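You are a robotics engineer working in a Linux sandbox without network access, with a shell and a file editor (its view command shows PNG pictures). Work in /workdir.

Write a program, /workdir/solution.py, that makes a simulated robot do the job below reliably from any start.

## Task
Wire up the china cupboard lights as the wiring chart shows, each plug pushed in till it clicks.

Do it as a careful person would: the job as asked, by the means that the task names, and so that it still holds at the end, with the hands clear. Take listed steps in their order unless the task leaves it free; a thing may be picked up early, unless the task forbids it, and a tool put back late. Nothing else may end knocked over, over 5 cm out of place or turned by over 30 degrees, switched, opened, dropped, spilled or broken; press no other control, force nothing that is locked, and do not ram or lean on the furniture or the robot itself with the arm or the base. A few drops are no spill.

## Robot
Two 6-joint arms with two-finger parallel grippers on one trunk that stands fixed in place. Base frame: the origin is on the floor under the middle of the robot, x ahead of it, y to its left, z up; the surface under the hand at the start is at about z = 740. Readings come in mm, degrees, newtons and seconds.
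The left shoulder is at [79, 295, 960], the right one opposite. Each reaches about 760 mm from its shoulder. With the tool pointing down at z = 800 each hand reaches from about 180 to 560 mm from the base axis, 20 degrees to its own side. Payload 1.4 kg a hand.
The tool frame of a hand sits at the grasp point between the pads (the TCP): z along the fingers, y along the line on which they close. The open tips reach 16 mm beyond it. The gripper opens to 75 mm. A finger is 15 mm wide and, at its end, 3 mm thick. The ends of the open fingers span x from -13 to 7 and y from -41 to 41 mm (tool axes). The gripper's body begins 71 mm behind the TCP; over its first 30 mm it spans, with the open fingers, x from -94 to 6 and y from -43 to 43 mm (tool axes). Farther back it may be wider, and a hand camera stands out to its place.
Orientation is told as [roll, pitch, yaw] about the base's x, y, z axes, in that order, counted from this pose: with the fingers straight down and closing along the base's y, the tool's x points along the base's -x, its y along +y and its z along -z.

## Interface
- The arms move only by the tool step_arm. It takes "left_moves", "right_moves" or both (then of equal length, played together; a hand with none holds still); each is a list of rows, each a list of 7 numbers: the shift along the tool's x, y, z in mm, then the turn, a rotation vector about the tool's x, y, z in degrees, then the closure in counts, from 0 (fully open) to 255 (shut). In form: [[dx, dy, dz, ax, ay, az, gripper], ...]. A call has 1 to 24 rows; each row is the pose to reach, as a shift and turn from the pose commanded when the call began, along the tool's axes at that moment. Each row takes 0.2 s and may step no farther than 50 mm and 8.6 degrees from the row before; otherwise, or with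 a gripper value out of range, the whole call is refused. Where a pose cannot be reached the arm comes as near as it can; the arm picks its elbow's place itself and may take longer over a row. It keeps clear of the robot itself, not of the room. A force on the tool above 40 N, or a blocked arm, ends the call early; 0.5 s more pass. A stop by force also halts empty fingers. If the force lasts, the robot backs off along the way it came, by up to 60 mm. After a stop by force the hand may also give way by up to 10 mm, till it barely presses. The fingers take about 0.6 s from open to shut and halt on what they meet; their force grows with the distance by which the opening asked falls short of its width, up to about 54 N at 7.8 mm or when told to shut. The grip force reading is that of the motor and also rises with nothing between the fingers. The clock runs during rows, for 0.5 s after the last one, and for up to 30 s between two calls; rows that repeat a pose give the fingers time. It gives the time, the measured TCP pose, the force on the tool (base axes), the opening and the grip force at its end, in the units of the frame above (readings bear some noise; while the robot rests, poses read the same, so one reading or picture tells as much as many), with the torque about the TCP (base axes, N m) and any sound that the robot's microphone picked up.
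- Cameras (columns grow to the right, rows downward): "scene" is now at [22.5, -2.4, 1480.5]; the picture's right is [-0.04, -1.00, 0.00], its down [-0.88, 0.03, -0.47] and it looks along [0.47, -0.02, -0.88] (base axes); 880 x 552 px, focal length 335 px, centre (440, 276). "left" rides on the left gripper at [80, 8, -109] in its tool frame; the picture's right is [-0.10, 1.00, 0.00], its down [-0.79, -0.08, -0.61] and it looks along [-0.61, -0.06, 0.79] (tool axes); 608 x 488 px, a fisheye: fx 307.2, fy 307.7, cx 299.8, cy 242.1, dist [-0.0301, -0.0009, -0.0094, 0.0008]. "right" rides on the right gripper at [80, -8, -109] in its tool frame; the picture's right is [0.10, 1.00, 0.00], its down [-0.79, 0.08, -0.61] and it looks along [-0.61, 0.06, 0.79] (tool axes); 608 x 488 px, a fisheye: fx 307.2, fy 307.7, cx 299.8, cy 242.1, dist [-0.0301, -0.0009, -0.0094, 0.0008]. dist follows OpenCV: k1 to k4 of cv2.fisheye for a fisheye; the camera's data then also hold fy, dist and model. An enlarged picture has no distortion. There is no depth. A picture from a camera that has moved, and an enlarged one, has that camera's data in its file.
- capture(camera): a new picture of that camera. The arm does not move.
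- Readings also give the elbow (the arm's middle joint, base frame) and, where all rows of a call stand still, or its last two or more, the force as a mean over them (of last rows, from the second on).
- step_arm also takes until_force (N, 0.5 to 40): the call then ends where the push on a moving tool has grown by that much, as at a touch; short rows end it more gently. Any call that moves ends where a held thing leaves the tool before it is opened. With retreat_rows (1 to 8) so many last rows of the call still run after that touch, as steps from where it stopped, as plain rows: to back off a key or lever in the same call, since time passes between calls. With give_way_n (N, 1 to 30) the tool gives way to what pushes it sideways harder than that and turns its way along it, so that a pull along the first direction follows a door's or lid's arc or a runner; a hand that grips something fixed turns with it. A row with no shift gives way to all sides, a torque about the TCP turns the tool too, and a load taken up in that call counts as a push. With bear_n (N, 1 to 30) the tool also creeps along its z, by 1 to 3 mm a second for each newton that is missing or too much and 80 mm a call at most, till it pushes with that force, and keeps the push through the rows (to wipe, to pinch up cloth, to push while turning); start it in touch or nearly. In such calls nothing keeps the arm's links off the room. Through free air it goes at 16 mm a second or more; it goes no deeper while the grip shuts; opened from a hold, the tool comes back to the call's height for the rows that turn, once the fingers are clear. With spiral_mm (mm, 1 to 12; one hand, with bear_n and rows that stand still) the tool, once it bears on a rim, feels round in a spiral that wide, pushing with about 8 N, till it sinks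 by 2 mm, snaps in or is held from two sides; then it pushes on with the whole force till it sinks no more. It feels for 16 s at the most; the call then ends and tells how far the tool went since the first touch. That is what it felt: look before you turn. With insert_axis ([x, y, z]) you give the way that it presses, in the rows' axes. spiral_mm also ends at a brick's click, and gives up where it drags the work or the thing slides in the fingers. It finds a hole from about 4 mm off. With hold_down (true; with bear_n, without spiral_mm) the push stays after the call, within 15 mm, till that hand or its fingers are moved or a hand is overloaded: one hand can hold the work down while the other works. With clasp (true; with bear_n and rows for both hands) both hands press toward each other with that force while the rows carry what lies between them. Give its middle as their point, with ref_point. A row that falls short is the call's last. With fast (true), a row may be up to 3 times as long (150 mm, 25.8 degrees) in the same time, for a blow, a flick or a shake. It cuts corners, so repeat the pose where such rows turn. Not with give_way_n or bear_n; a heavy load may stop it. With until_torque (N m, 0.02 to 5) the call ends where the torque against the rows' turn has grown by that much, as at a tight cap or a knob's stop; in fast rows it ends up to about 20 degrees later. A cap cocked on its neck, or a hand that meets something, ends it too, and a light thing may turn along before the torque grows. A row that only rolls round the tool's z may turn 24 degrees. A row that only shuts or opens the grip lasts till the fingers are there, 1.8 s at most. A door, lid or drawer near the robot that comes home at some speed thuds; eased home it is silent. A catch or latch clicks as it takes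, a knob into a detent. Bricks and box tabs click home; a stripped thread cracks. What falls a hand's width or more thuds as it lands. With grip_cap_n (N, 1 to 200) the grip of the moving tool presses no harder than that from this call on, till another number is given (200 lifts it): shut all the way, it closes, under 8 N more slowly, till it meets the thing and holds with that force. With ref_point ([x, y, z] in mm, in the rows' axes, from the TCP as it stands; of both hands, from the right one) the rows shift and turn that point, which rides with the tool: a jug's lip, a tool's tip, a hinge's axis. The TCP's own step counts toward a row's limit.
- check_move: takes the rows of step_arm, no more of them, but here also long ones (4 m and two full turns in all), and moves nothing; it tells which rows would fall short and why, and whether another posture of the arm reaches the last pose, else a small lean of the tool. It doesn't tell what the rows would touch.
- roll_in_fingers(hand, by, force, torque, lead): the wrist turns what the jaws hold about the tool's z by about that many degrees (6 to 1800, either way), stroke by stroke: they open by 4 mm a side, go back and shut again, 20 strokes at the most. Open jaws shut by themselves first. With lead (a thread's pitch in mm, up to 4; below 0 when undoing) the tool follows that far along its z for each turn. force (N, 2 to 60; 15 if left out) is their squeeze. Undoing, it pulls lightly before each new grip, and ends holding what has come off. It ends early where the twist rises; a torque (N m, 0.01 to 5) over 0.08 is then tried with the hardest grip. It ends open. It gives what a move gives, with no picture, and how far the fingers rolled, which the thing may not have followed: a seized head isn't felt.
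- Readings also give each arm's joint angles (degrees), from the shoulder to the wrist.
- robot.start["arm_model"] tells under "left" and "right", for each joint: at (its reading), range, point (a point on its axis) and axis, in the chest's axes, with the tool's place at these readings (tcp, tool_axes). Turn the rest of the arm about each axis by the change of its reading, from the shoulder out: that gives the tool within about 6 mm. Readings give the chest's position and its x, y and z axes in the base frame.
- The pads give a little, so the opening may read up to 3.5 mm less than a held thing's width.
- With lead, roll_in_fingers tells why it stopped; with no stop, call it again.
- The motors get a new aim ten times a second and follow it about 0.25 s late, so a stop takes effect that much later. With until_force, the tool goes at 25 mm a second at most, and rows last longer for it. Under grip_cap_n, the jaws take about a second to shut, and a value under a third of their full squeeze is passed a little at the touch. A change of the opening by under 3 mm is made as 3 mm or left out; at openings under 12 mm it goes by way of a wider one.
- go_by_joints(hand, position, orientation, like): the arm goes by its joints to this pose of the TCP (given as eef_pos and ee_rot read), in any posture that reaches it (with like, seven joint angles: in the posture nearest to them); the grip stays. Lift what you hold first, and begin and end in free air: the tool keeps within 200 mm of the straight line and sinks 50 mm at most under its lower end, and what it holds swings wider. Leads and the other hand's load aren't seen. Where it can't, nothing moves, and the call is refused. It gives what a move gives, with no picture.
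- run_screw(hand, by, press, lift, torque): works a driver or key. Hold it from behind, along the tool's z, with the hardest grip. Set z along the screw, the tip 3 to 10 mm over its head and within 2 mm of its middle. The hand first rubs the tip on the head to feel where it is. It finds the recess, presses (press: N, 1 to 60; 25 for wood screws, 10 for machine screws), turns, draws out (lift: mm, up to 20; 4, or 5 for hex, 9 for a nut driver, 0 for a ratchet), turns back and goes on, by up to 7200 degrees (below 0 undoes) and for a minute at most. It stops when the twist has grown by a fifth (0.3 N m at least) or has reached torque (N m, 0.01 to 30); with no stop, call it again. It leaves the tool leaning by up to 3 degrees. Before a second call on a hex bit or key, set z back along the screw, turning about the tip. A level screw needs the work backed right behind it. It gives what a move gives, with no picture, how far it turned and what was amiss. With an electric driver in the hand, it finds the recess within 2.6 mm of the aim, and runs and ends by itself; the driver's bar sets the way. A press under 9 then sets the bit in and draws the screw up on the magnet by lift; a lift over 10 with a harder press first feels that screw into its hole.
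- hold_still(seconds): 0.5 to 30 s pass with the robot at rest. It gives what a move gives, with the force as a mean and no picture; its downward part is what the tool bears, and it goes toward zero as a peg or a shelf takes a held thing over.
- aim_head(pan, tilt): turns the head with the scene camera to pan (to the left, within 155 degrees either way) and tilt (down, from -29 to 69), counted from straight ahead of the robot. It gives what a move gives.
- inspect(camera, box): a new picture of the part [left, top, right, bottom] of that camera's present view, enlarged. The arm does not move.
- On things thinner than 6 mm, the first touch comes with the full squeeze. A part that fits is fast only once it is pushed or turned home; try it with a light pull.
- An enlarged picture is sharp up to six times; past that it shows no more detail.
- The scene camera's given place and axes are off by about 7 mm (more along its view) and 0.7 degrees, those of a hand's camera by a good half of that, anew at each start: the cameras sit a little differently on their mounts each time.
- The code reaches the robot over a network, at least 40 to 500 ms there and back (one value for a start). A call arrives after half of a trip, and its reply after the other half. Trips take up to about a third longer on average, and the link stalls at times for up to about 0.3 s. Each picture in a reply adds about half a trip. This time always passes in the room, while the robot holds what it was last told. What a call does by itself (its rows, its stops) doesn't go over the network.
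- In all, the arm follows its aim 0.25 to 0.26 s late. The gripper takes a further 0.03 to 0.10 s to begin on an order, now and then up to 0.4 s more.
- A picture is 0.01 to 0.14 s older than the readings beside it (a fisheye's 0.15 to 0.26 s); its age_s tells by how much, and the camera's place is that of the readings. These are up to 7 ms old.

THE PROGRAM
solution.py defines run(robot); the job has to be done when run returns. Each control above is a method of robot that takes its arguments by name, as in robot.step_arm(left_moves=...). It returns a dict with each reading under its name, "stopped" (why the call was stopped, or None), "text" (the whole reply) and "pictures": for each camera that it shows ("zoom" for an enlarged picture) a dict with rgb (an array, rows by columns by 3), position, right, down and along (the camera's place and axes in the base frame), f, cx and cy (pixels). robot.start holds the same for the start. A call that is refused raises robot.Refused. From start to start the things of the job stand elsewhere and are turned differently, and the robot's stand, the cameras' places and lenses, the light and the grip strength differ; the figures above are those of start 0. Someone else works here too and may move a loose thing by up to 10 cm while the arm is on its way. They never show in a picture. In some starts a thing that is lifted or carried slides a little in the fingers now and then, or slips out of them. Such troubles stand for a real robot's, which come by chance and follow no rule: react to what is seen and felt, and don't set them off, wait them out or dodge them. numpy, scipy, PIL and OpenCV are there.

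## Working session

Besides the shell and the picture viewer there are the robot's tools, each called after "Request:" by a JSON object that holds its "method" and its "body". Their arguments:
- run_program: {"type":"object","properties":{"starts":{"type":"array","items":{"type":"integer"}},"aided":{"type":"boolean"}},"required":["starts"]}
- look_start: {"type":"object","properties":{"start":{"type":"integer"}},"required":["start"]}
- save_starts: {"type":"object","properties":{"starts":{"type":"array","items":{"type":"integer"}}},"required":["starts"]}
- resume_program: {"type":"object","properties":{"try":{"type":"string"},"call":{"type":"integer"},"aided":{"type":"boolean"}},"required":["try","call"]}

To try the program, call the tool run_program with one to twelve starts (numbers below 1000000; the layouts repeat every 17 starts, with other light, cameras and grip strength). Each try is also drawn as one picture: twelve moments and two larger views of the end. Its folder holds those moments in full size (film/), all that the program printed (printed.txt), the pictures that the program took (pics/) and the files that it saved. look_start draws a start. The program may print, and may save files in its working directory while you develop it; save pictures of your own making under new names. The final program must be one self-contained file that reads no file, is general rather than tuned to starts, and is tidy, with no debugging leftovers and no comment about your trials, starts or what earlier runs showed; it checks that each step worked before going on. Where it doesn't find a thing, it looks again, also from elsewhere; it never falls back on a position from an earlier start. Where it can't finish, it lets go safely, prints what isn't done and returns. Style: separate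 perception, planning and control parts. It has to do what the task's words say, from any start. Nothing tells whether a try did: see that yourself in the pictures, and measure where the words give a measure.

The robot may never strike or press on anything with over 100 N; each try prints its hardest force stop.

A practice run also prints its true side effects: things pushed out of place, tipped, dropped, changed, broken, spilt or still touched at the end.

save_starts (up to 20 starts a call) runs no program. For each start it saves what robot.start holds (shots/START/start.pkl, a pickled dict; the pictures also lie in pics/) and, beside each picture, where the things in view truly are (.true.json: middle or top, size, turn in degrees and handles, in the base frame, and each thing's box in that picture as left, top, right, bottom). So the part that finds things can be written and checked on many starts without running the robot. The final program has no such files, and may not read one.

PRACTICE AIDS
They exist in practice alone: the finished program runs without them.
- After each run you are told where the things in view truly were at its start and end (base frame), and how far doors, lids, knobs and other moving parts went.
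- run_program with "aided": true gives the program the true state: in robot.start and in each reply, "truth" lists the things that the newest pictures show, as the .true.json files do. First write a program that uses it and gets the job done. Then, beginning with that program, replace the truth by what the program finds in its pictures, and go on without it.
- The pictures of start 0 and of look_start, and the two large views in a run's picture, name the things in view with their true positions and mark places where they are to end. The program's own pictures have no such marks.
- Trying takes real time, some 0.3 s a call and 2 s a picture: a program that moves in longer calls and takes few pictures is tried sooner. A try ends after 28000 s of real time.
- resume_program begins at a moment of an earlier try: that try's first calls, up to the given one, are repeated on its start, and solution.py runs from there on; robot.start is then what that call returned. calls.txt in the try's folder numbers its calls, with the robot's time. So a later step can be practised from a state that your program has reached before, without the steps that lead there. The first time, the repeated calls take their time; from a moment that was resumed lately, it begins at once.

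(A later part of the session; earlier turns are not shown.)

View /workdir/tmp/b.png

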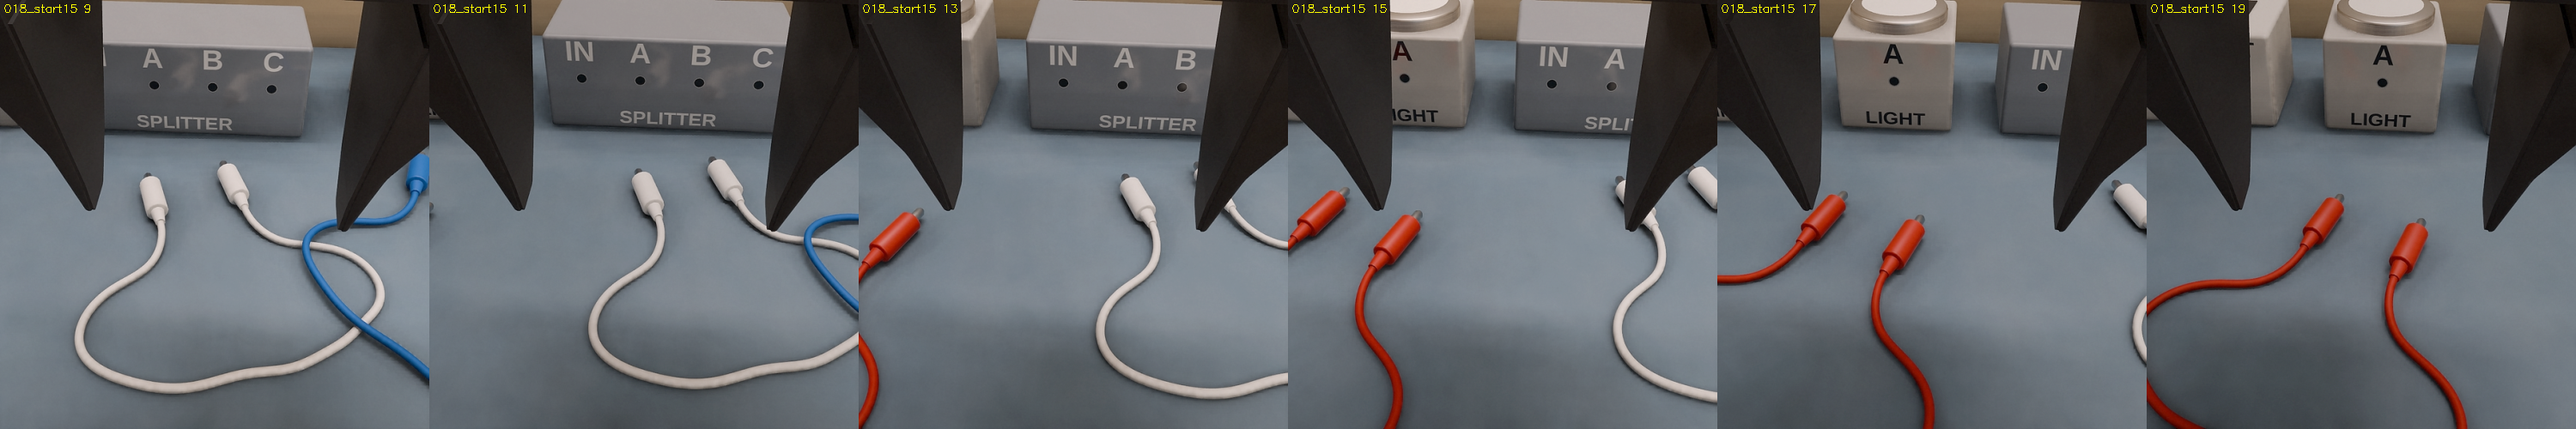

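```bash
cd /workdir && ls && wc -l parts/* && cat build.sh && cat parts/a_head.py parts/b_geom.py parts/c_row.py
```

```text
__pycache__
build.sh
dev.py
exp
kin.py
lib.py
mont.py
old
parts
pics
runs
shots
solution.py
start0
t_ba.py
t_ba2.py
t_fit.py
t_font.py
t_hand.py
t_m.py
t_row.py
t_tab.py
t_trace.py
tmp
view.py
   57 parts/a_head.py
  106 parts/b_geom.py
  173 parts/c_row.py
  159 parts/d_table.py
   39 parts/d_trace.py
  137 parts/e_hand.py
   67 parts/g_survey.py
  109 parts/h_kin.py
  188 parts/i_plan.py
  136 parts/m_arm.py
  221 parts/n_skill.py
   75 parts/z_job.py
 1467 total
#!/bin/bash
# usage: build.sh [experiment main | rec]
cd /workdir
if [ "$1" = rec ]; then cat parts/[a-z]_*.py exp/rec.py > solution.py
elif [ -n "$1" ]; then cat parts/[a-y]_*.py "$@" exp/rec.py > solution.py; else cat parts/[a-z]_*.py > solution.py; fi; python -m py_compile solution.py && wc -l solution.py
"""Wire up the china cupboard lights: five leads, ten plugs, each pushed home.

Lengths are in mm, angles in degrees, forces in N.  Most work is done in the row frame: its origin
is on the table under the middle of the splitter's front, x points into the units, y left, z up.
"""
import itertools
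from collections import namedtuple
from dataclasses import dataclass, field
from functools import lru_cache

import cv2
import numpy as np
from PIL import Image, ImageDraw, ImageFont
from scipy import ndimage
from scipy.spatial.transform import Rotation

# ======================================================================================
# The parts and the wiring chart
# ======================================================================================

Unit = namedtuple("Unit", "middle width ink name sockets")
UNITS = {
    "supply": Unit(425.0, 120.0, +1, "POWER SUPPLY", {"OUT": -25.0}),
    "dimmer": Unit(285.0, 100.0, -1, "DIMMER", {"IN": 25.0, "OUT": -25.0}),
    "light A": Unit(160.0, 80.0, -1, "LIGHT", {"A": 0.0}),
    "splitter": Unit(0.0, 170.0, +1, "SPLITTER", {"IN": 60.0, "A": 20.0, "B": -20.0, "C": -60.0}),
    "light B": Unit(-170.0, 80.0, -1, "LIGHT", {"B": 0.0}),
    "light C": Unit(-300.0, 80.0, -1, "LIGHT", {"C": 0.0}),
}
UNIT_HEIGHT, LAMP_HEIGHT, UNIT_DEPTH, FRONT_X = 70.0, 82.0, 75.0, 0.45
SOCKET_Z, SOCKET_RADIUS, SOCKET_RIM_RADIUS = 40.0, 3.3, 3.9

# Lettering on the fronts: width, height, and its middle's shift to the left and height over the table.
LETTERING = {
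    "POWER SUPPLY": (92.0, 8.9, -0.4, 10.4), "DIMMER": (58.0, 10.7, 0.6, 10.35), "LIGHT": (42.0, 10.7, -0.6, 10.4),
    "SPLITTER": (68.0, 10.7, 0.25, 10.45), "IN": (17.4, 14.0, 0.3, 59.5), "OUT": (31.0, 10.9, -0.25, 59.6),
    "A": (13.5, 14.0, 0.2, 59.3), "B": (12.5, 14.0, -0.05, 59.6), "C": (13.0, 14.2, 0.05, 59.55),
}
SOCKETS = {(unit, label): np.array([0.0, u.middle + offset, SOCKET_Z])
           for unit, u in UNITS.items() for label, offset in u.sockets.items()}

PLUG_RADIUS, PLUG_LENGTH, PLUG_CHAMFER = 6.45, 26.0, 0.6
PIN_RADIUS, PIN_LENGTH = 2.7, 9.5
SLEEVE_RADII, SLEEVE_LENGTH = (4.0, 2.9), 10.0
CORD_RADIUS, CORD_LENGTH = 2.0, 354.0
COLOURS = ("red", "blue", "white")
PLUG_NOSE, PLUG_TAIL = PLUG_LENGTH / 2 + PIN_LENGTH, PLUG_LENGTH / 2 + SLEEVE_LENGTH

Link = namedtuple("Link", "colour sockets")
WIRING = (
    Link("red", (("supply", "OUT"), ("dimmer", "IN"))),
    Link("blue", (("dimmer", "OUT"), ("splitter", "IN"))),
    Link("white", (("light A", "A"), ("splitter", "A"))),
    Link("white", (("splitter", "B"), ("light B", "B"))),
    Link("white", (("splitter", "C"), ("light C", "C"))),
)


# ======================================================================================
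# Geometry
# ======================================================================================

X, Y, Z = np.eye(3)
FINGERS_DOWN = np.diag([-1.0, 1.0, -1.0])


def unit(v):
    return v / (np.linalg.norm(v, axis=-1, keepdims=True) + 1e-12)


def turn(vector):
    """Rotation matrix of a rotation vector in degrees."""
    return Rotation.from_rotvec(vector, degrees=True).as_matrix()


def turn_vector(matrix):
    return Rotation.from_matrix(matrix).as_rotvec(degrees=True)


def tool_rotation(roll, pitch, yaw):
    return Rotation.from_euler("xyz", [roll, pitch, yaw], degrees=True).as_matrix() @ FINGERS_DOWN


def heading(yaw):
    return np.array([np.cos(np.radians(yaw)), np.sin(np.radians(yaw)), 0.0])


def yaw_of(direction):
    return float(np.degrees(np.arctan2(direction[1], direction[0])))


def wrap(angle):
    return (angle + 180.0) % 360.0 - 180.0


class Pose:
    """A rigid transform: the place p and the axes R of one frame in another."""

    def __init__(self, p, R):
        self.p, self.R = np.array(p, float), np.array(R, float)

    def __call__(self, points):
        return np.asarray(points, float) @ self.R.T + self.p

    def __matmul__(self, other):
        return Pose(self(other.p), self.R @ other.R)

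    def inverse(self):
        return Pose(-self.R.T @ self.p, self.R.T)

    def shifted(self, shift):
        return Pose(self.p + shift, self.R)

    def turned(self, vector, pivot):
        R = turn(vector)
        return Pose(pivot + R @ (self.p - pivot), R @ self.R)


class Picture:
    """An image with its lens; points and rays are in the camera's own axes."""

    def __init__(self, data):
        self.rgb = np.asarray(data["rgb"], np.float32)
        u, _, v = np.linalg.svd(np.array([data["right"], data["down"], data["along"]], float).T)
        self.stated_pose = Pose(data["position"], u @ v)
        self.focal = np.array([data["f"], data.get("fy", data["f"])], float)
        self.centre = np.array([data["cx"], data["cy"]], float) - 0.5
        self.size = np.array(self.rgb.shape[1::-1])
        self.fisheye = np.array(data["dist"], float) if data.get("model") == "fisheye" else None

    def _stretch(self, angle):
        return np.polyval([*self.fisheye[::-1], 1.0], angle ** 2)

    def pixels(self, points):
        points = np.asarray(points, float)
        if self.fisheye is None:
            flat = points[..., :2] / np.maximum(points[..., 2:], 1e-3)
        else:
            angle = np.arctan2(np.linalg.norm(points[..., :2], axis=-1), points[..., 2])
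            flat = unit(points[..., :2]) * (angle * self._stretch(np.minimum(angle, 1.3)))[..., None]
        return flat * self.focal + self.centre

    def rays(self, pixels):
        flat = (np.asarray(pixels, float) - self.centre) / self.focal
        if self.fisheye is None:
            return unit(np.concatenate([flat, np.ones_like(flat[..., :1])], -1))
        angle = radius = np.linalg.norm(flat, axis=-1, keepdims=True)
        for _ in range(6):
            angle = radius / self._stretch(angle)
        return np.concatenate([unit(flat) * np.sin(angle), np.cos(angle)], -1)

    def shows(self, pixels, margin=2.0):
        inside = np.all((pixels >= margin) & (pixels <= self.size - 1 - margin), axis=-1)
        if self.fisheye is not None:
            inside &= np.linalg.norm((pixels - self.centre) / self.focal, axis=-1) < 1.0
        return inside

    def sample(self, pixels, image=None):
        """Values at an array of pixel places shaped rows x columns x 2."""
        pixels = np.clip(pixels, -1e4, 1e4).astype(np.float32)
        return cv2.remap(self.rgb if image is None else image, pixels[..., 0], pixels[..., 1],
                         cv2.INTER_LINEAR, borderMode=cv2.BORDER_REPLICATE)


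# ======================================================================================
# Perception: where a camera is, from the labels and sockets on the units' fronts
# ======================================================================================

Landmark = namedtuple("Landmark", "text place size ink")
Sighting = namedtuple("Sighting", "landmark ray noise score")


def list_landmarks():
    marks = []
    for name, u in UNITS.items():
        for text, offset in [(u.name, 0.0), *u.sockets.items()]:
            width, height, shift, z = LETTERING[text]
            marks.append(Landmark(text, (FRONT_X, u.middle + offset + shift, z), (width, height), u.ink))
        for label in u.sockets:
            shape, ink = ("ring", +1) if name == "supply" else ("hole", -1)
            marks.append(Landmark(shape, tuple(SOCKETS[name, label]), (2 * SOCKET_RIM_RADIUS,) * 2, ink))
    return marks


LANDMARKS = list_landmarks()


@lru_cache(maxsize=None)
def landmark_drawing(text, size, ink, scale):
    """How a landmark looks from straight ahead, at scale mm a pixel, with a plain margin round it."""
    fine = scale / 4
    half = [4 * int(np.ceil((s / 2 + 2.0) / scale)) for s in size]
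    if text in ("hole", "ring"):
        rows, columns = np.mgrid[-half[1]:half[1], -half[0]:half[0]] + 0.5
        radius = np.hypot(rows, columns) * fine
        canvas = radius < SOCKET_RADIUS if text == "hole" else (radius > SOCKET_RADIUS) & (radius < SOCKET_RIM_RADIUS)
    else:
        font, x = ImageFont.load_default(100), 20.0
        sheet = Image.new("L", (130 * len(text) + 40, 160))
        for letter in text:
            ImageDraw.Draw(sheet).text((x, 20), letter, font=font, fill=255, stroke_width=3)
            x += font.getlength(letter) + 2
        inked = [round(s / fine / 2) for s in size]
        word = np.asarray(sheet.crop(sheet.getbbox()).resize([2 * n for n in inked], Image.BOX)) / 255.0
        canvas = np.pad(word, [(half[1] - inked[1],) * 2, (half[0] - inked[0],) * 2])
    small = cv2.resize(canvas.astype(np.float32), None, fx=0.25, fy=0.25, interpolation=cv2.INTER_AREA)
    return ink * cv2.GaussianBlur(small, (0, 0), 0.8)


def peaks(response, count, least):
    """The highest local maxima inside a response map, as (score, column, row) to a part of a pixel."""
    top = (response == ndimage.maximum_filter(response, 7)) & (response > least)
    top[[0, -1]] = top[:, [0, -1]] = False
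    found = []
    for row, column in sorted(np.argwhere(top), key=lambda at: -response[tuple(at)])[:count]:
        place = []
        for a, b, c in (response[row, column - 1:column + 2], response[row - 1:row + 2, column]):
            place.append(0.5 * (a - c) / min(a - 2 * b + c, -1e-6))
        found.append((float(response[row, column]), column + place[0], row + place[1]))
    return found


def sight_landmark(picture, hidden, camera, mark, reach, count):
    """Matches of one landmark within reach (sideways, up and down) of where this camera pose puts it."""
    to_camera = camera.inverse()
    middle = to_camera(mark.place)
    distance = np.linalg.norm(middle)
    if middle[2] < 0.3 * distance or -camera.p[0] < 0.3 * distance:
        return []
    if not picture.shows(picture.pixels(middle), -max(reach) * picture.focal[0] / distance):
        return []
    grain = distance / picture.focal[0]
    scale = 1.0 if max(reach) > 12 else 0.5 if grain > 0.25 else 0.25
    drawing = landmark_drawing(mark.text, mark.size, mark.ink, scale)
    extra = np.ceil(np.array(reach) / scale).astype(int)
    height, width = drawing.shape[0] + 2 * extra[1], drawing.shape[1] + 2 * extra[0]
    rows, columns = np.mgrid[:height, :width] - np.array([height - 1, width - 1])[:, None, None] / 2
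    pixels = picture.pixels(to_camera(mark.place - scale * (columns[..., None] * Y + rows[..., None] * Z)))
    grey = picture.sample(pixels).mean(axis=2)
    grey = cv2.GaussianBlur(grey, (0, 0), 0.6)
    seen = picture.shows(pixels)
    if hidden is not None:
        seen &= picture.sample(pixels, hidden) < 0.1
    if seen.sum() < 0.3 * drawing.size:
        return []
    share, mask = 1.0, None
    if max(reach) <= 3:
        mask = ndimage.minimum_filter(seen, 2 * extra[::-1] + 1)[extra[1]:-extra[1], extra[0]:-extra[0]]
        share = (np.abs(drawing) * mask).sum() / np.abs(drawing).sum()
        if share < 0.45:
            return []
        mask = mask.astype(np.float32)
    else:
        grey[~seen] = np.median(grey[seen])
    response = np.nan_to_num(cv2.matchTemplate(grey, drawing, cv2.TM_CCOEFF_NORMED, mask=mask), posinf=0, neginf=0)
    found = []
    for score, column, row in peaks(response, count, 0.5):
        place = mark.place - scale * ((column - extra[0]) * Y + (row - extra[1]) * Z)
        blur = np.hypot(0.13 * grain, 0.07) * (1 + 6 * max(0.0, 0.8 - score)) * (1 + 8 * (1 - share))
        found.append(Sighting(mark, unit(to_camera(place)), (blur + 0.06 * min(max(reach), 25)) / distance, score))
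    return found


def sighting_equations(sightings, camera, pivot):
    """Residuals (n x 2) and their Jacobians (n x 2 x 6) for a shift and a turn of the camera about the pivot."""
    places = np.array([s.landmark.place for s in sightings])
    rays = np.array([s.ray for s in sightings])
    noise = np.array([s.noise for s in sightings])[:, None]

    def residuals(pose):
        expected = unit(pose.inverse()(places))
        return 2 * (rays[:, :2] / (1 + rays[:, 2:]) - expected[:, :2] / (1 + expected[:, 2:])) / noise

    here = residuals(camera)
    steps = [camera.turned(step[3:], pivot).shifted(step[:3]) for step in 0.01 * np.eye(6)]
    return here, np.stack([(here - residuals(pose)) / 0.01 for pose in steps], axis=-1)


def agreeing_sightings(sightings, camera, pivot, offset, spread):
    """The largest set of sightings that one camera pose explains, grown from each of the best in turn."""
    residual, jacobian = sighting_equations(sightings, camera, pivot)
    marks = np.array([LANDMARKS.index(s.landmark) for s in sightings])
    worth = np.array([(s.score - 0.4) * (1.0 if len(s.landmark.text) == 1 or s.landmark.text.islower() else 1.5)
                      for s in sightings])
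    best, best_worth = [], 0.0
    for seed in np.argsort(-worth)[:25]:
        step, cover, chosen, total = -offset, np.diag(spread ** 2), [], 0.0
        free = np.ones(len(sightings), bool)
        while free.any():
            miss = residual - jacobian @ step
            inverse = np.linalg.inv(jacobian @ cover @ jacobian.transpose(0, 2, 1) + np.eye(2))
            distance = np.einsum("ni,nij,nj->n", miss, inverse, miss)
            free &= distance < 14
            gain = np.where(free, worth - 0.015 * distance, -1.0)
            k = np.argmax(gain + 0.03 * np.log(np.linalg.det(inverse)) * free - 9 * ~free) if chosen else seed
            if not free[k]:
                break
            blend = cover @ jacobian[k].T @ inverse[k]
            step, cover = step + blend @ miss[k], cover - blend @ jacobian[k] @ cover
            chosen.append(sightings[k])
            total += gain[k]
            free &= marks != marks[k]
        if total > best_worth:
            best, best_worth = chosen, total
    return best


def locate_camera(pictures, guess, pivot, spread, reach, masks=None, taken=()):
    """Pose in the row frame of the camera that took these pictures from one place.

    spread: how far the guess may be off, as a shift and a turn about the pivot.  masks: what hides the
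    row in each picture.  taken: sockets with a plug in them.  Gives (pose, covariance, sightings) or None.
    """
    spread = np.array(spread, float)
    covered = [tuple(SOCKETS[s]) for s in taken]
    marks = [m for m in LANDMARKS if m.place not in covered]
    camera, offset = guess, np.zeros(6)
    for window, count in ((reach, 4), ((8, 8), 2), ((2.5, 2.5), 1), ((1.2, 1.2), 1)):
        sightings = [s for picture, hidden in zip(pictures, masks or [None] * len(pictures)) for m in marks
                     for s in sight_landmark(picture, hidden, camera, m, window, count)]
        if sightings and count > 1:
            sightings = agreeing_sightings(sightings, camera, pivot + offset[:3], offset, spread)
        if len(sightings) < 3:
            return None
        for _ in range(6):
            residual, jacobian = sighting_equations(sightings, camera, pivot + offset[:3])
            weight = 1 / (1 + (residual ** 2).sum(axis=1) / 6)
            normal = np.einsum("n,nij,nik->jk", weight, jacobian, jacobian) + np.diag(spread ** -2.0)
            offset = offset + np.linalg.solve(normal, np.einsum("n,nij,ni->j", weight, jacobian, residual)
                                              - offset / spread ** 2)
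            camera = guess.turned(offset[3:], pivot).shifted(offset[:3])
    good = [s for s, w in zip(sightings, weight) if w > 0.35]
    if len({s.landmark for s in good}) < 4:
        return None
    return camera, np.linalg.inv(normal), good
```

```bash
cd /workdir && cat parts/d_table.py parts/d_trace.py parts/g_survey.py
```

```text
# ======================================================================================
# Perception: plugs and cords on the table
# ======================================================================================

@dataclass(eq=False)
class Plug:
    colour: str
    middle: np.ndarray
    yaw: float
    score: float = 1.0
    socket: tuple = None

    @property
    def tail(self):
        return self.middle - PLUG_TAIL * heading(self.yaw)


def seated_plug(colour, socket):
    return Plug(colour, SOCKETS[socket] - PLUG_LENGTH / 2 * X, 0.0, socket=socket)


def behind_units(points):
    """Which of these points lie in or behind a unit."""
    beside = np.min([np.abs(points[..., 1] - u.middle) - u.width / 2 for u in UNITS.values()], axis=0)
    return (points[..., 0] > 12) | ((points[..., 0] > -1.5) & (beside < 12))


class TopView:
    """The table as seen from straight above, at the height of a lying plug's axis, 1 mm a pixel."""

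    def __init__(self, pictures, camera, low, high, masks=None):
        self.camera, self.corner = camera, np.array(low, float)
        xs, ys = np.mgrid[low[0]:high[0], low[1]:high[1]]
        points = np.stack([xs, ys, np.full(xs.shape, PLUG_RADIUS)], -1)
        self.rgb, depth = np.zeros(points.shape, np.float32), np.zeros(xs.shape)
        for picture, hidden in zip(pictures, masks or [None] * len(pictures)):
            pixels = picture.pixels(camera.inverse()(points))
            inside = np.minimum(pixels, picture.size - pixels).min(axis=-1) * picture.shows(pixels)
            if hidden is not None:
                inside *= picture.sample(pixels, hidden) < 0.1
            colours, shared, better = picture.sample(pixels), (inside > 0) & (depth > 0), inside > depth
            if shared.sum() > 200:
                colours *= np.median((self.rgb[shared] + 1) / (colours[shared] + 1), axis=0)
            self.rgb[better], depth[better] = colours[better], inside[better]
        on_table = points + (points - camera.p) * (PLUG_RADIUS / max(camera.p[2] - PLUG_RADIUS, 1.0))
        self.seen = (depth > 0) & ~behind_units(on_table)
        self._classify()

    def _classify(self):
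        """Tell the table top and the three colours of lead apart, by how each pixel differs from the table."""
        logs = np.log(cv2.GaussianBlur(self.rgb, (0, 0), 0.6) + 6)
        blueness, greenness = logs[..., 2] - logs[..., 0], logs[..., 1] - (logs[..., 0] + logs[..., 2]) / 2
        bluish = self.seen & (blueness > 0.1)
        sample = bluish if bluish.sum() > 0.1 * self.seen.sum() else self.seen
        if not sample.any():
            sample = ~sample
        blueness, greenness = blueness - np.median(blueness[sample]), greenness - np.median(greenness[sample])
        plain = self.seen & (np.abs(blueness) < 0.13) & (np.abs(greenness) < 0.06)
        weight = cv2.GaussianBlur(plain.astype(np.float32), (0, 0), 12) + 1e-3
        level = cv2.GaussianBlur(logs[..., 0] * plain, (0, 0), 12) + 1e-3 * np.median(logs[..., 0][sample])
        lighter = logs[..., 0] - level / weight

        self.table = np.zeros(plain.shape, np.uint8)
        labels, count = ndimage.label(ndimage.binary_closing(ndimage.binary_opening(plain, disc(2)), disc(5)))
        if count:
            top = np.argwhere(labels == np.argmax(np.bincount(labels.ravel())[1:]) + 1)
            cv2.fillConvexPoly(self.table, cv2.convexHull(top[:, ::-1].astype(np.int32)), 1)

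        neutral = ramp(blueness, -0.95, -0.8) * ramp(greenness, -0.16, -0.1)
        self.masks = {"red": ramp(-greenness - blueness / 2 + 0.35 * self.table, 0.8, 1.15),
                      "blue": ramp(blueness, 0.25, 0.65),
                      "white": ramp(lighter, 0.08, 0.3) * ramp(-blueness, 0.08, 0.2) * neutral}
        self.masks = {colour: (mask * self.seen).astype(np.float32) for colour, mask in self.masks.items()}
        self.pins = (ramp(-lighter, 0.0, 0.3) * ramp(-blueness, 0.08, 0.25) * self.seen).astype(np.float32)
        self.things = np.maximum.reduce(list(self.masks.values()))

    def apparent(self, point):
        """Where a point above or below the view's plane appears in it."""
        ray = point - self.camera.p
        return self.camera.p + ray * (PLUG_RADIUS - self.camera.p[2]) / ray[2]

    def at(self, image, points):
        """Values of a map at points of the table; nought outside it."""
        places = np.moveaxis(np.asarray(points)[..., :2] - self.corner, -1, 0)
        return ndimage.map_coordinates(image, places, order=1, output=np.float32)

    def plugs(self, colour):
        """The plugs of a colour, best first: thick spots of it that have a plug's outline."""
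        mask = self.masks[colour]
        thick = cv2.filter2D(mask, -1, disc(5.5) / disc(5.5).sum(), borderType=cv2.BORDER_CONSTANT)
        thick *= self.table
        found = []
        while thick.max() > 0.7 and len(found) < 40:
            spot = np.unravel_index(np.argmax(thick), thick.shape)
            plug = self._fit_plug(colour, np.array([*(spot + self.corner), PLUG_RADIUS]))
            found.append(plug)
            cv2.circle(thick, (int(spot[1]), int(spot[0])), 9, 0, -1)
        kept = []
        for plug in sorted(found, key=lambda p: -p.score):
            if plug.score > 0.5 and all(np.linalg.norm(plug.middle - k.middle) > 10 and not
                                        (abs(np.cross(heading(k.yaw), plug.middle - k.middle)[2]) < 7
                                         and np.linalg.norm(plug.middle - k.middle) < 27) for k in kept):
                kept.append(plug)
        return kept

    def _fit_plug(self, colour, spot):
        half, reach = 46, 13
        slant = tuple(np.round((spot - self.camera.p)[:2] / (self.camera.p[2] - PLUG_RADIUS), 1))
        offsets = np.moveaxis(np.mgrid[-half:half + 1, -half:half + 1], 0, -1)
        colour_patch, pin_patch, seen = (self.at(image, spot[:2] + offsets) for image in
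                                         (self.masks[colour], self.pins, self.seen.astype(np.float32)))
        colour_patch += 0.35 * (1 - seen)

        def best_at(yaw):
            body, pin = plug_drawing(yaw % 360, slant, half - reach)
            response = (cv2.matchTemplate(colour_patch, body, cv2.TM_CCORR)
                        + cv2.matchTemplate(pin_patch, pin, cv2.TM_CCORR))
            score, column, row = (peaks(response, 1, 0.0) or [(0.0, reach, reach)])[0]
            return score, yaw, row, column

        coarse = max(best_at(yaw) for yaw in range(0, 360, 12))
        score, yaw, row, column = max(best_at(coarse[1] + change) for change in range(-8, 9, 2))
        return Plug(colour, spot + [row - reach, column - reach, 0.0], wrap(yaw), score)


def ramp(value, start, full):
    return np.clip((value - start) / (full - start), 0, 1)


def disc(radius):
    n = int(radius)
    return (np.hypot(*np.mgrid[-n:n + 1, -n:n + 1]) <= radius).astype(np.float32)


@lru_cache(maxsize=4000)
def plug_drawing(yaw, slant, half):
    """Weights that answer to a lying plug's colour and to its pin in a top view taken along this slant."""
    axis = heading(yaw)
    angles = np.linspace(0, 2 * np.pi, 24, endpoint=False)[:, None]
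    ring = np.cos(angles) * np.cross(Z, axis) + np.sin(angles) * Z

    def solid(*circles):
        points = np.vstack([along * axis + radius * ring for along, radius in circles])
        flat = (points[:, :2] + points[:, 2:] * np.array(slant) + half + 0.5) * 4 - 0.5
        canvas = np.zeros((8 * half + 4,) * 2, np.uint8)
        cv2.fillConvexPoly(canvas, cv2.convexHull(np.round(flat[:, ::-1]).astype(np.int32)), 1)
        return cv2.resize(canvas.astype(np.float32), None, fx=0.25, fy=0.25, interpolation=cv2.INTER_AREA)

    end = PLUG_LENGTH / 2
    body = solid((-end, PLUG_RADIUS), (end, PLUG_RADIUS))
    sleeve = np.maximum(solid((-end, SLEEVE_RADII[0]), (-end - SLEEVE_LENGTH, SLEEVE_RADII[1])) - body, 0)
    cord = solid((-end, CORD_RADIUS + 2), (-end - SLEEVE_LENGTH - 12, CORD_RADIUS + 2))
    pin = np.maximum(solid((end, PIN_RADIUS), (end + PIN_LENGTH - 1, PIN_RADIUS)) - body, 0)
    around = cv2.dilate(np.maximum(body + sleeve, pin), disc(4.5).astype(np.uint8)) - np.maximum(body + sleeve, cord)
    around = np.maximum(around, 0)
    weights = 0.8 * body / body.sum() + 0.2 * sleeve / max(sleeve.sum(), 10) - 0.9 * around / around.sum()
    return weights.astype(np.float32), (0.12 * pin / max(pin.sum(), 15)).astype(np.float32)



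Cord = namedtuple("Cord", "cost path")
TRACE_STEP, TRACE_BENDS, TRACE_BEAM = 4.0, np.array([-24.0, -15, -9, -4, 0, 4, 9, 15, 24]), 350


def trace_cords(view, plug, others):
    """Follow a plug's cord through a top view: the smoothest way, of a cord's length, to each other plug."""
    own = cv2.GaussianBlur(view.masks[plug.colour], (0, 0), 1.1)
    foreign = np.maximum.reduce([mask for colour, mask in view.masks.items() if colour != plug.colour])
    likely = np.maximum.reduce([np.minimum(own / 0.85, 1), 0.6 * cv2.dilate(foreign, disc(1.5)), 0.4 * ~view.seen])
    tails = np.array([view.apparent(other.tail)[:2] for other in others])
    places, yaws = view.apparent(plug.tail)[None, :2], np.array([plug.yaw + 180.0])
    bends, costs, history, best = np.zeros(1), np.zeros(1), [], [(np.inf, 0, 0)] * len(others)
    for step in range(1, int(1.2 * CORD_LENGTH / TRACE_STEP)):
        parent, bend = np.repeat(np.arange(len(costs)), len(TRACE_BENDS)), np.tile(TRACE_BENDS, len(costs))
        yaws = yaws[parent] + bend
        stride = TRACE_STEP * np.stack([np.cos(np.radians(yaws)), np.sin(np.radians(yaws))], axis=1)
        places = places[parent] + stride
        costs = (costs[parent] + 2 - view.at(likely, places) - view.at(likely, places - stride / 2)
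                 + (bend / 30) ** 2 + ((bend - bends[parent]) / 24) ** 2)
        order = np.argsort(costs)
        cells = np.round(np.c_[places / 2, yaws % 360 / 8][order]) @ [1e6, 1e3, 1]
        keep = order[np.sort(np.unique(cells, return_index=True)[1])[:TRACE_BEAM]]
        places, yaws, bends, costs = places[keep], yaws[keep], bend[keep], costs[keep]
        history.append((places, parent[keep]))
        for k, other in enumerate(others):
            length = CORD_LENGTH - 14 * sum(end.socket is not None for end in (plug, other))
            total = (costs + ((places - tails[k]) ** 2).sum(axis=1) / 12 + (wrap(yaws - other.yaw) / 22) ** 2
                     + ((step * TRACE_STEP - length) / 13) ** 2)
            best[k] = min(best[k], (total.min(), step, total.argmin()))
    cords = []
    for cost, step, index in best:
        path = []
        for places, parent in history[step - 1::-1]:
            path.append(places[index])
            index = parent[index]
        cords.append(Cord(float(cost), np.array(path[::-1])))
    return cords


# ======================================================================================
# Perception: the whole table, as the head camera shows it
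# ======================================================================================

SURVEY_LOW, SURVEY_HIGH = (-340, -490), (20, 570)
UNTRACED = 120.0


@dataclass(eq=False)
class Lead:
    plugs: tuple
    cord: Cord

    @property
    def colour(self):
        return self.plugs[0].colour

    @property
    def sockets(self):
        return {plug.socket for plug in self.plugs if plug.socket}

    def mate(self, plug):
        return self.plugs[plug is self.plugs[0]]


class Survey:
    """The leads, each with its two plugs; filled tells the colour of the plug that was put in each socket."""

    def __init__(self, pictures, camera, filled, earlier=None):
        self.view = TopView(pictures, camera, SURVEY_LOW, SURVEY_HIGH)
        self.plugs, self.leads = [], []
        for colour in COLOURS:
            count = sum(link.colour == colour for link in WIRING)
            seated = [seated_plug(colour, socket) for socket in filled if filled[socket] == colour]
            plugs = (seated + self.view.plugs(colour))[:2 * count + 1]
            leads = self._pair(plugs, earlier.leads if earlier else [])
            self.leads += sorted(leads, key=lambda lead: lead.cord.cost - UNTRACED * len(lead.sockets))[:count]
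            self.plugs += plugs

    def _pair(self, plugs, earlier):
        """Match plugs in twos by their cords; two that were a lead before and have not moved are likely to be one."""
        cords = {}
        for plug in plugs if len(plugs) > 1 else ():
            others = [other for other in plugs if other is not plug]
            for other, cord in zip(others, trace_cords(self.view, plug, others)):
                pair = frozenset((plug, other))
                cords[pair] = min(cords.get(pair, cord), cord, key=lambda c: c.cost)

        def cost(pair):
            unmoved = any(all(min(np.linalg.norm(new.middle - old.middle) for new in pair) < 15 for old in lead.plugs)
                          for lead in earlier)
            return min(cords[pair].cost, UNTRACED / 3 if unmoved else UNTRACED)

        def best(rest):
            if not rest:
                return 0.0, []
            total, leads = best(rest[1:])
            options = [(total + 0.9 * UNTRACED * rest[0].score, leads)]
            for other in rest[1:]:
                pair = frozenset((rest[0], other))
                total, leads = best([plug for plug in rest if plug not in pair])
                options.append((total + cost(pair), leads + [Lead((rest[0], other), cords[pair])]))
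            return min(options, key=lambda option: option[0])

        return best(plugs)[1]
```

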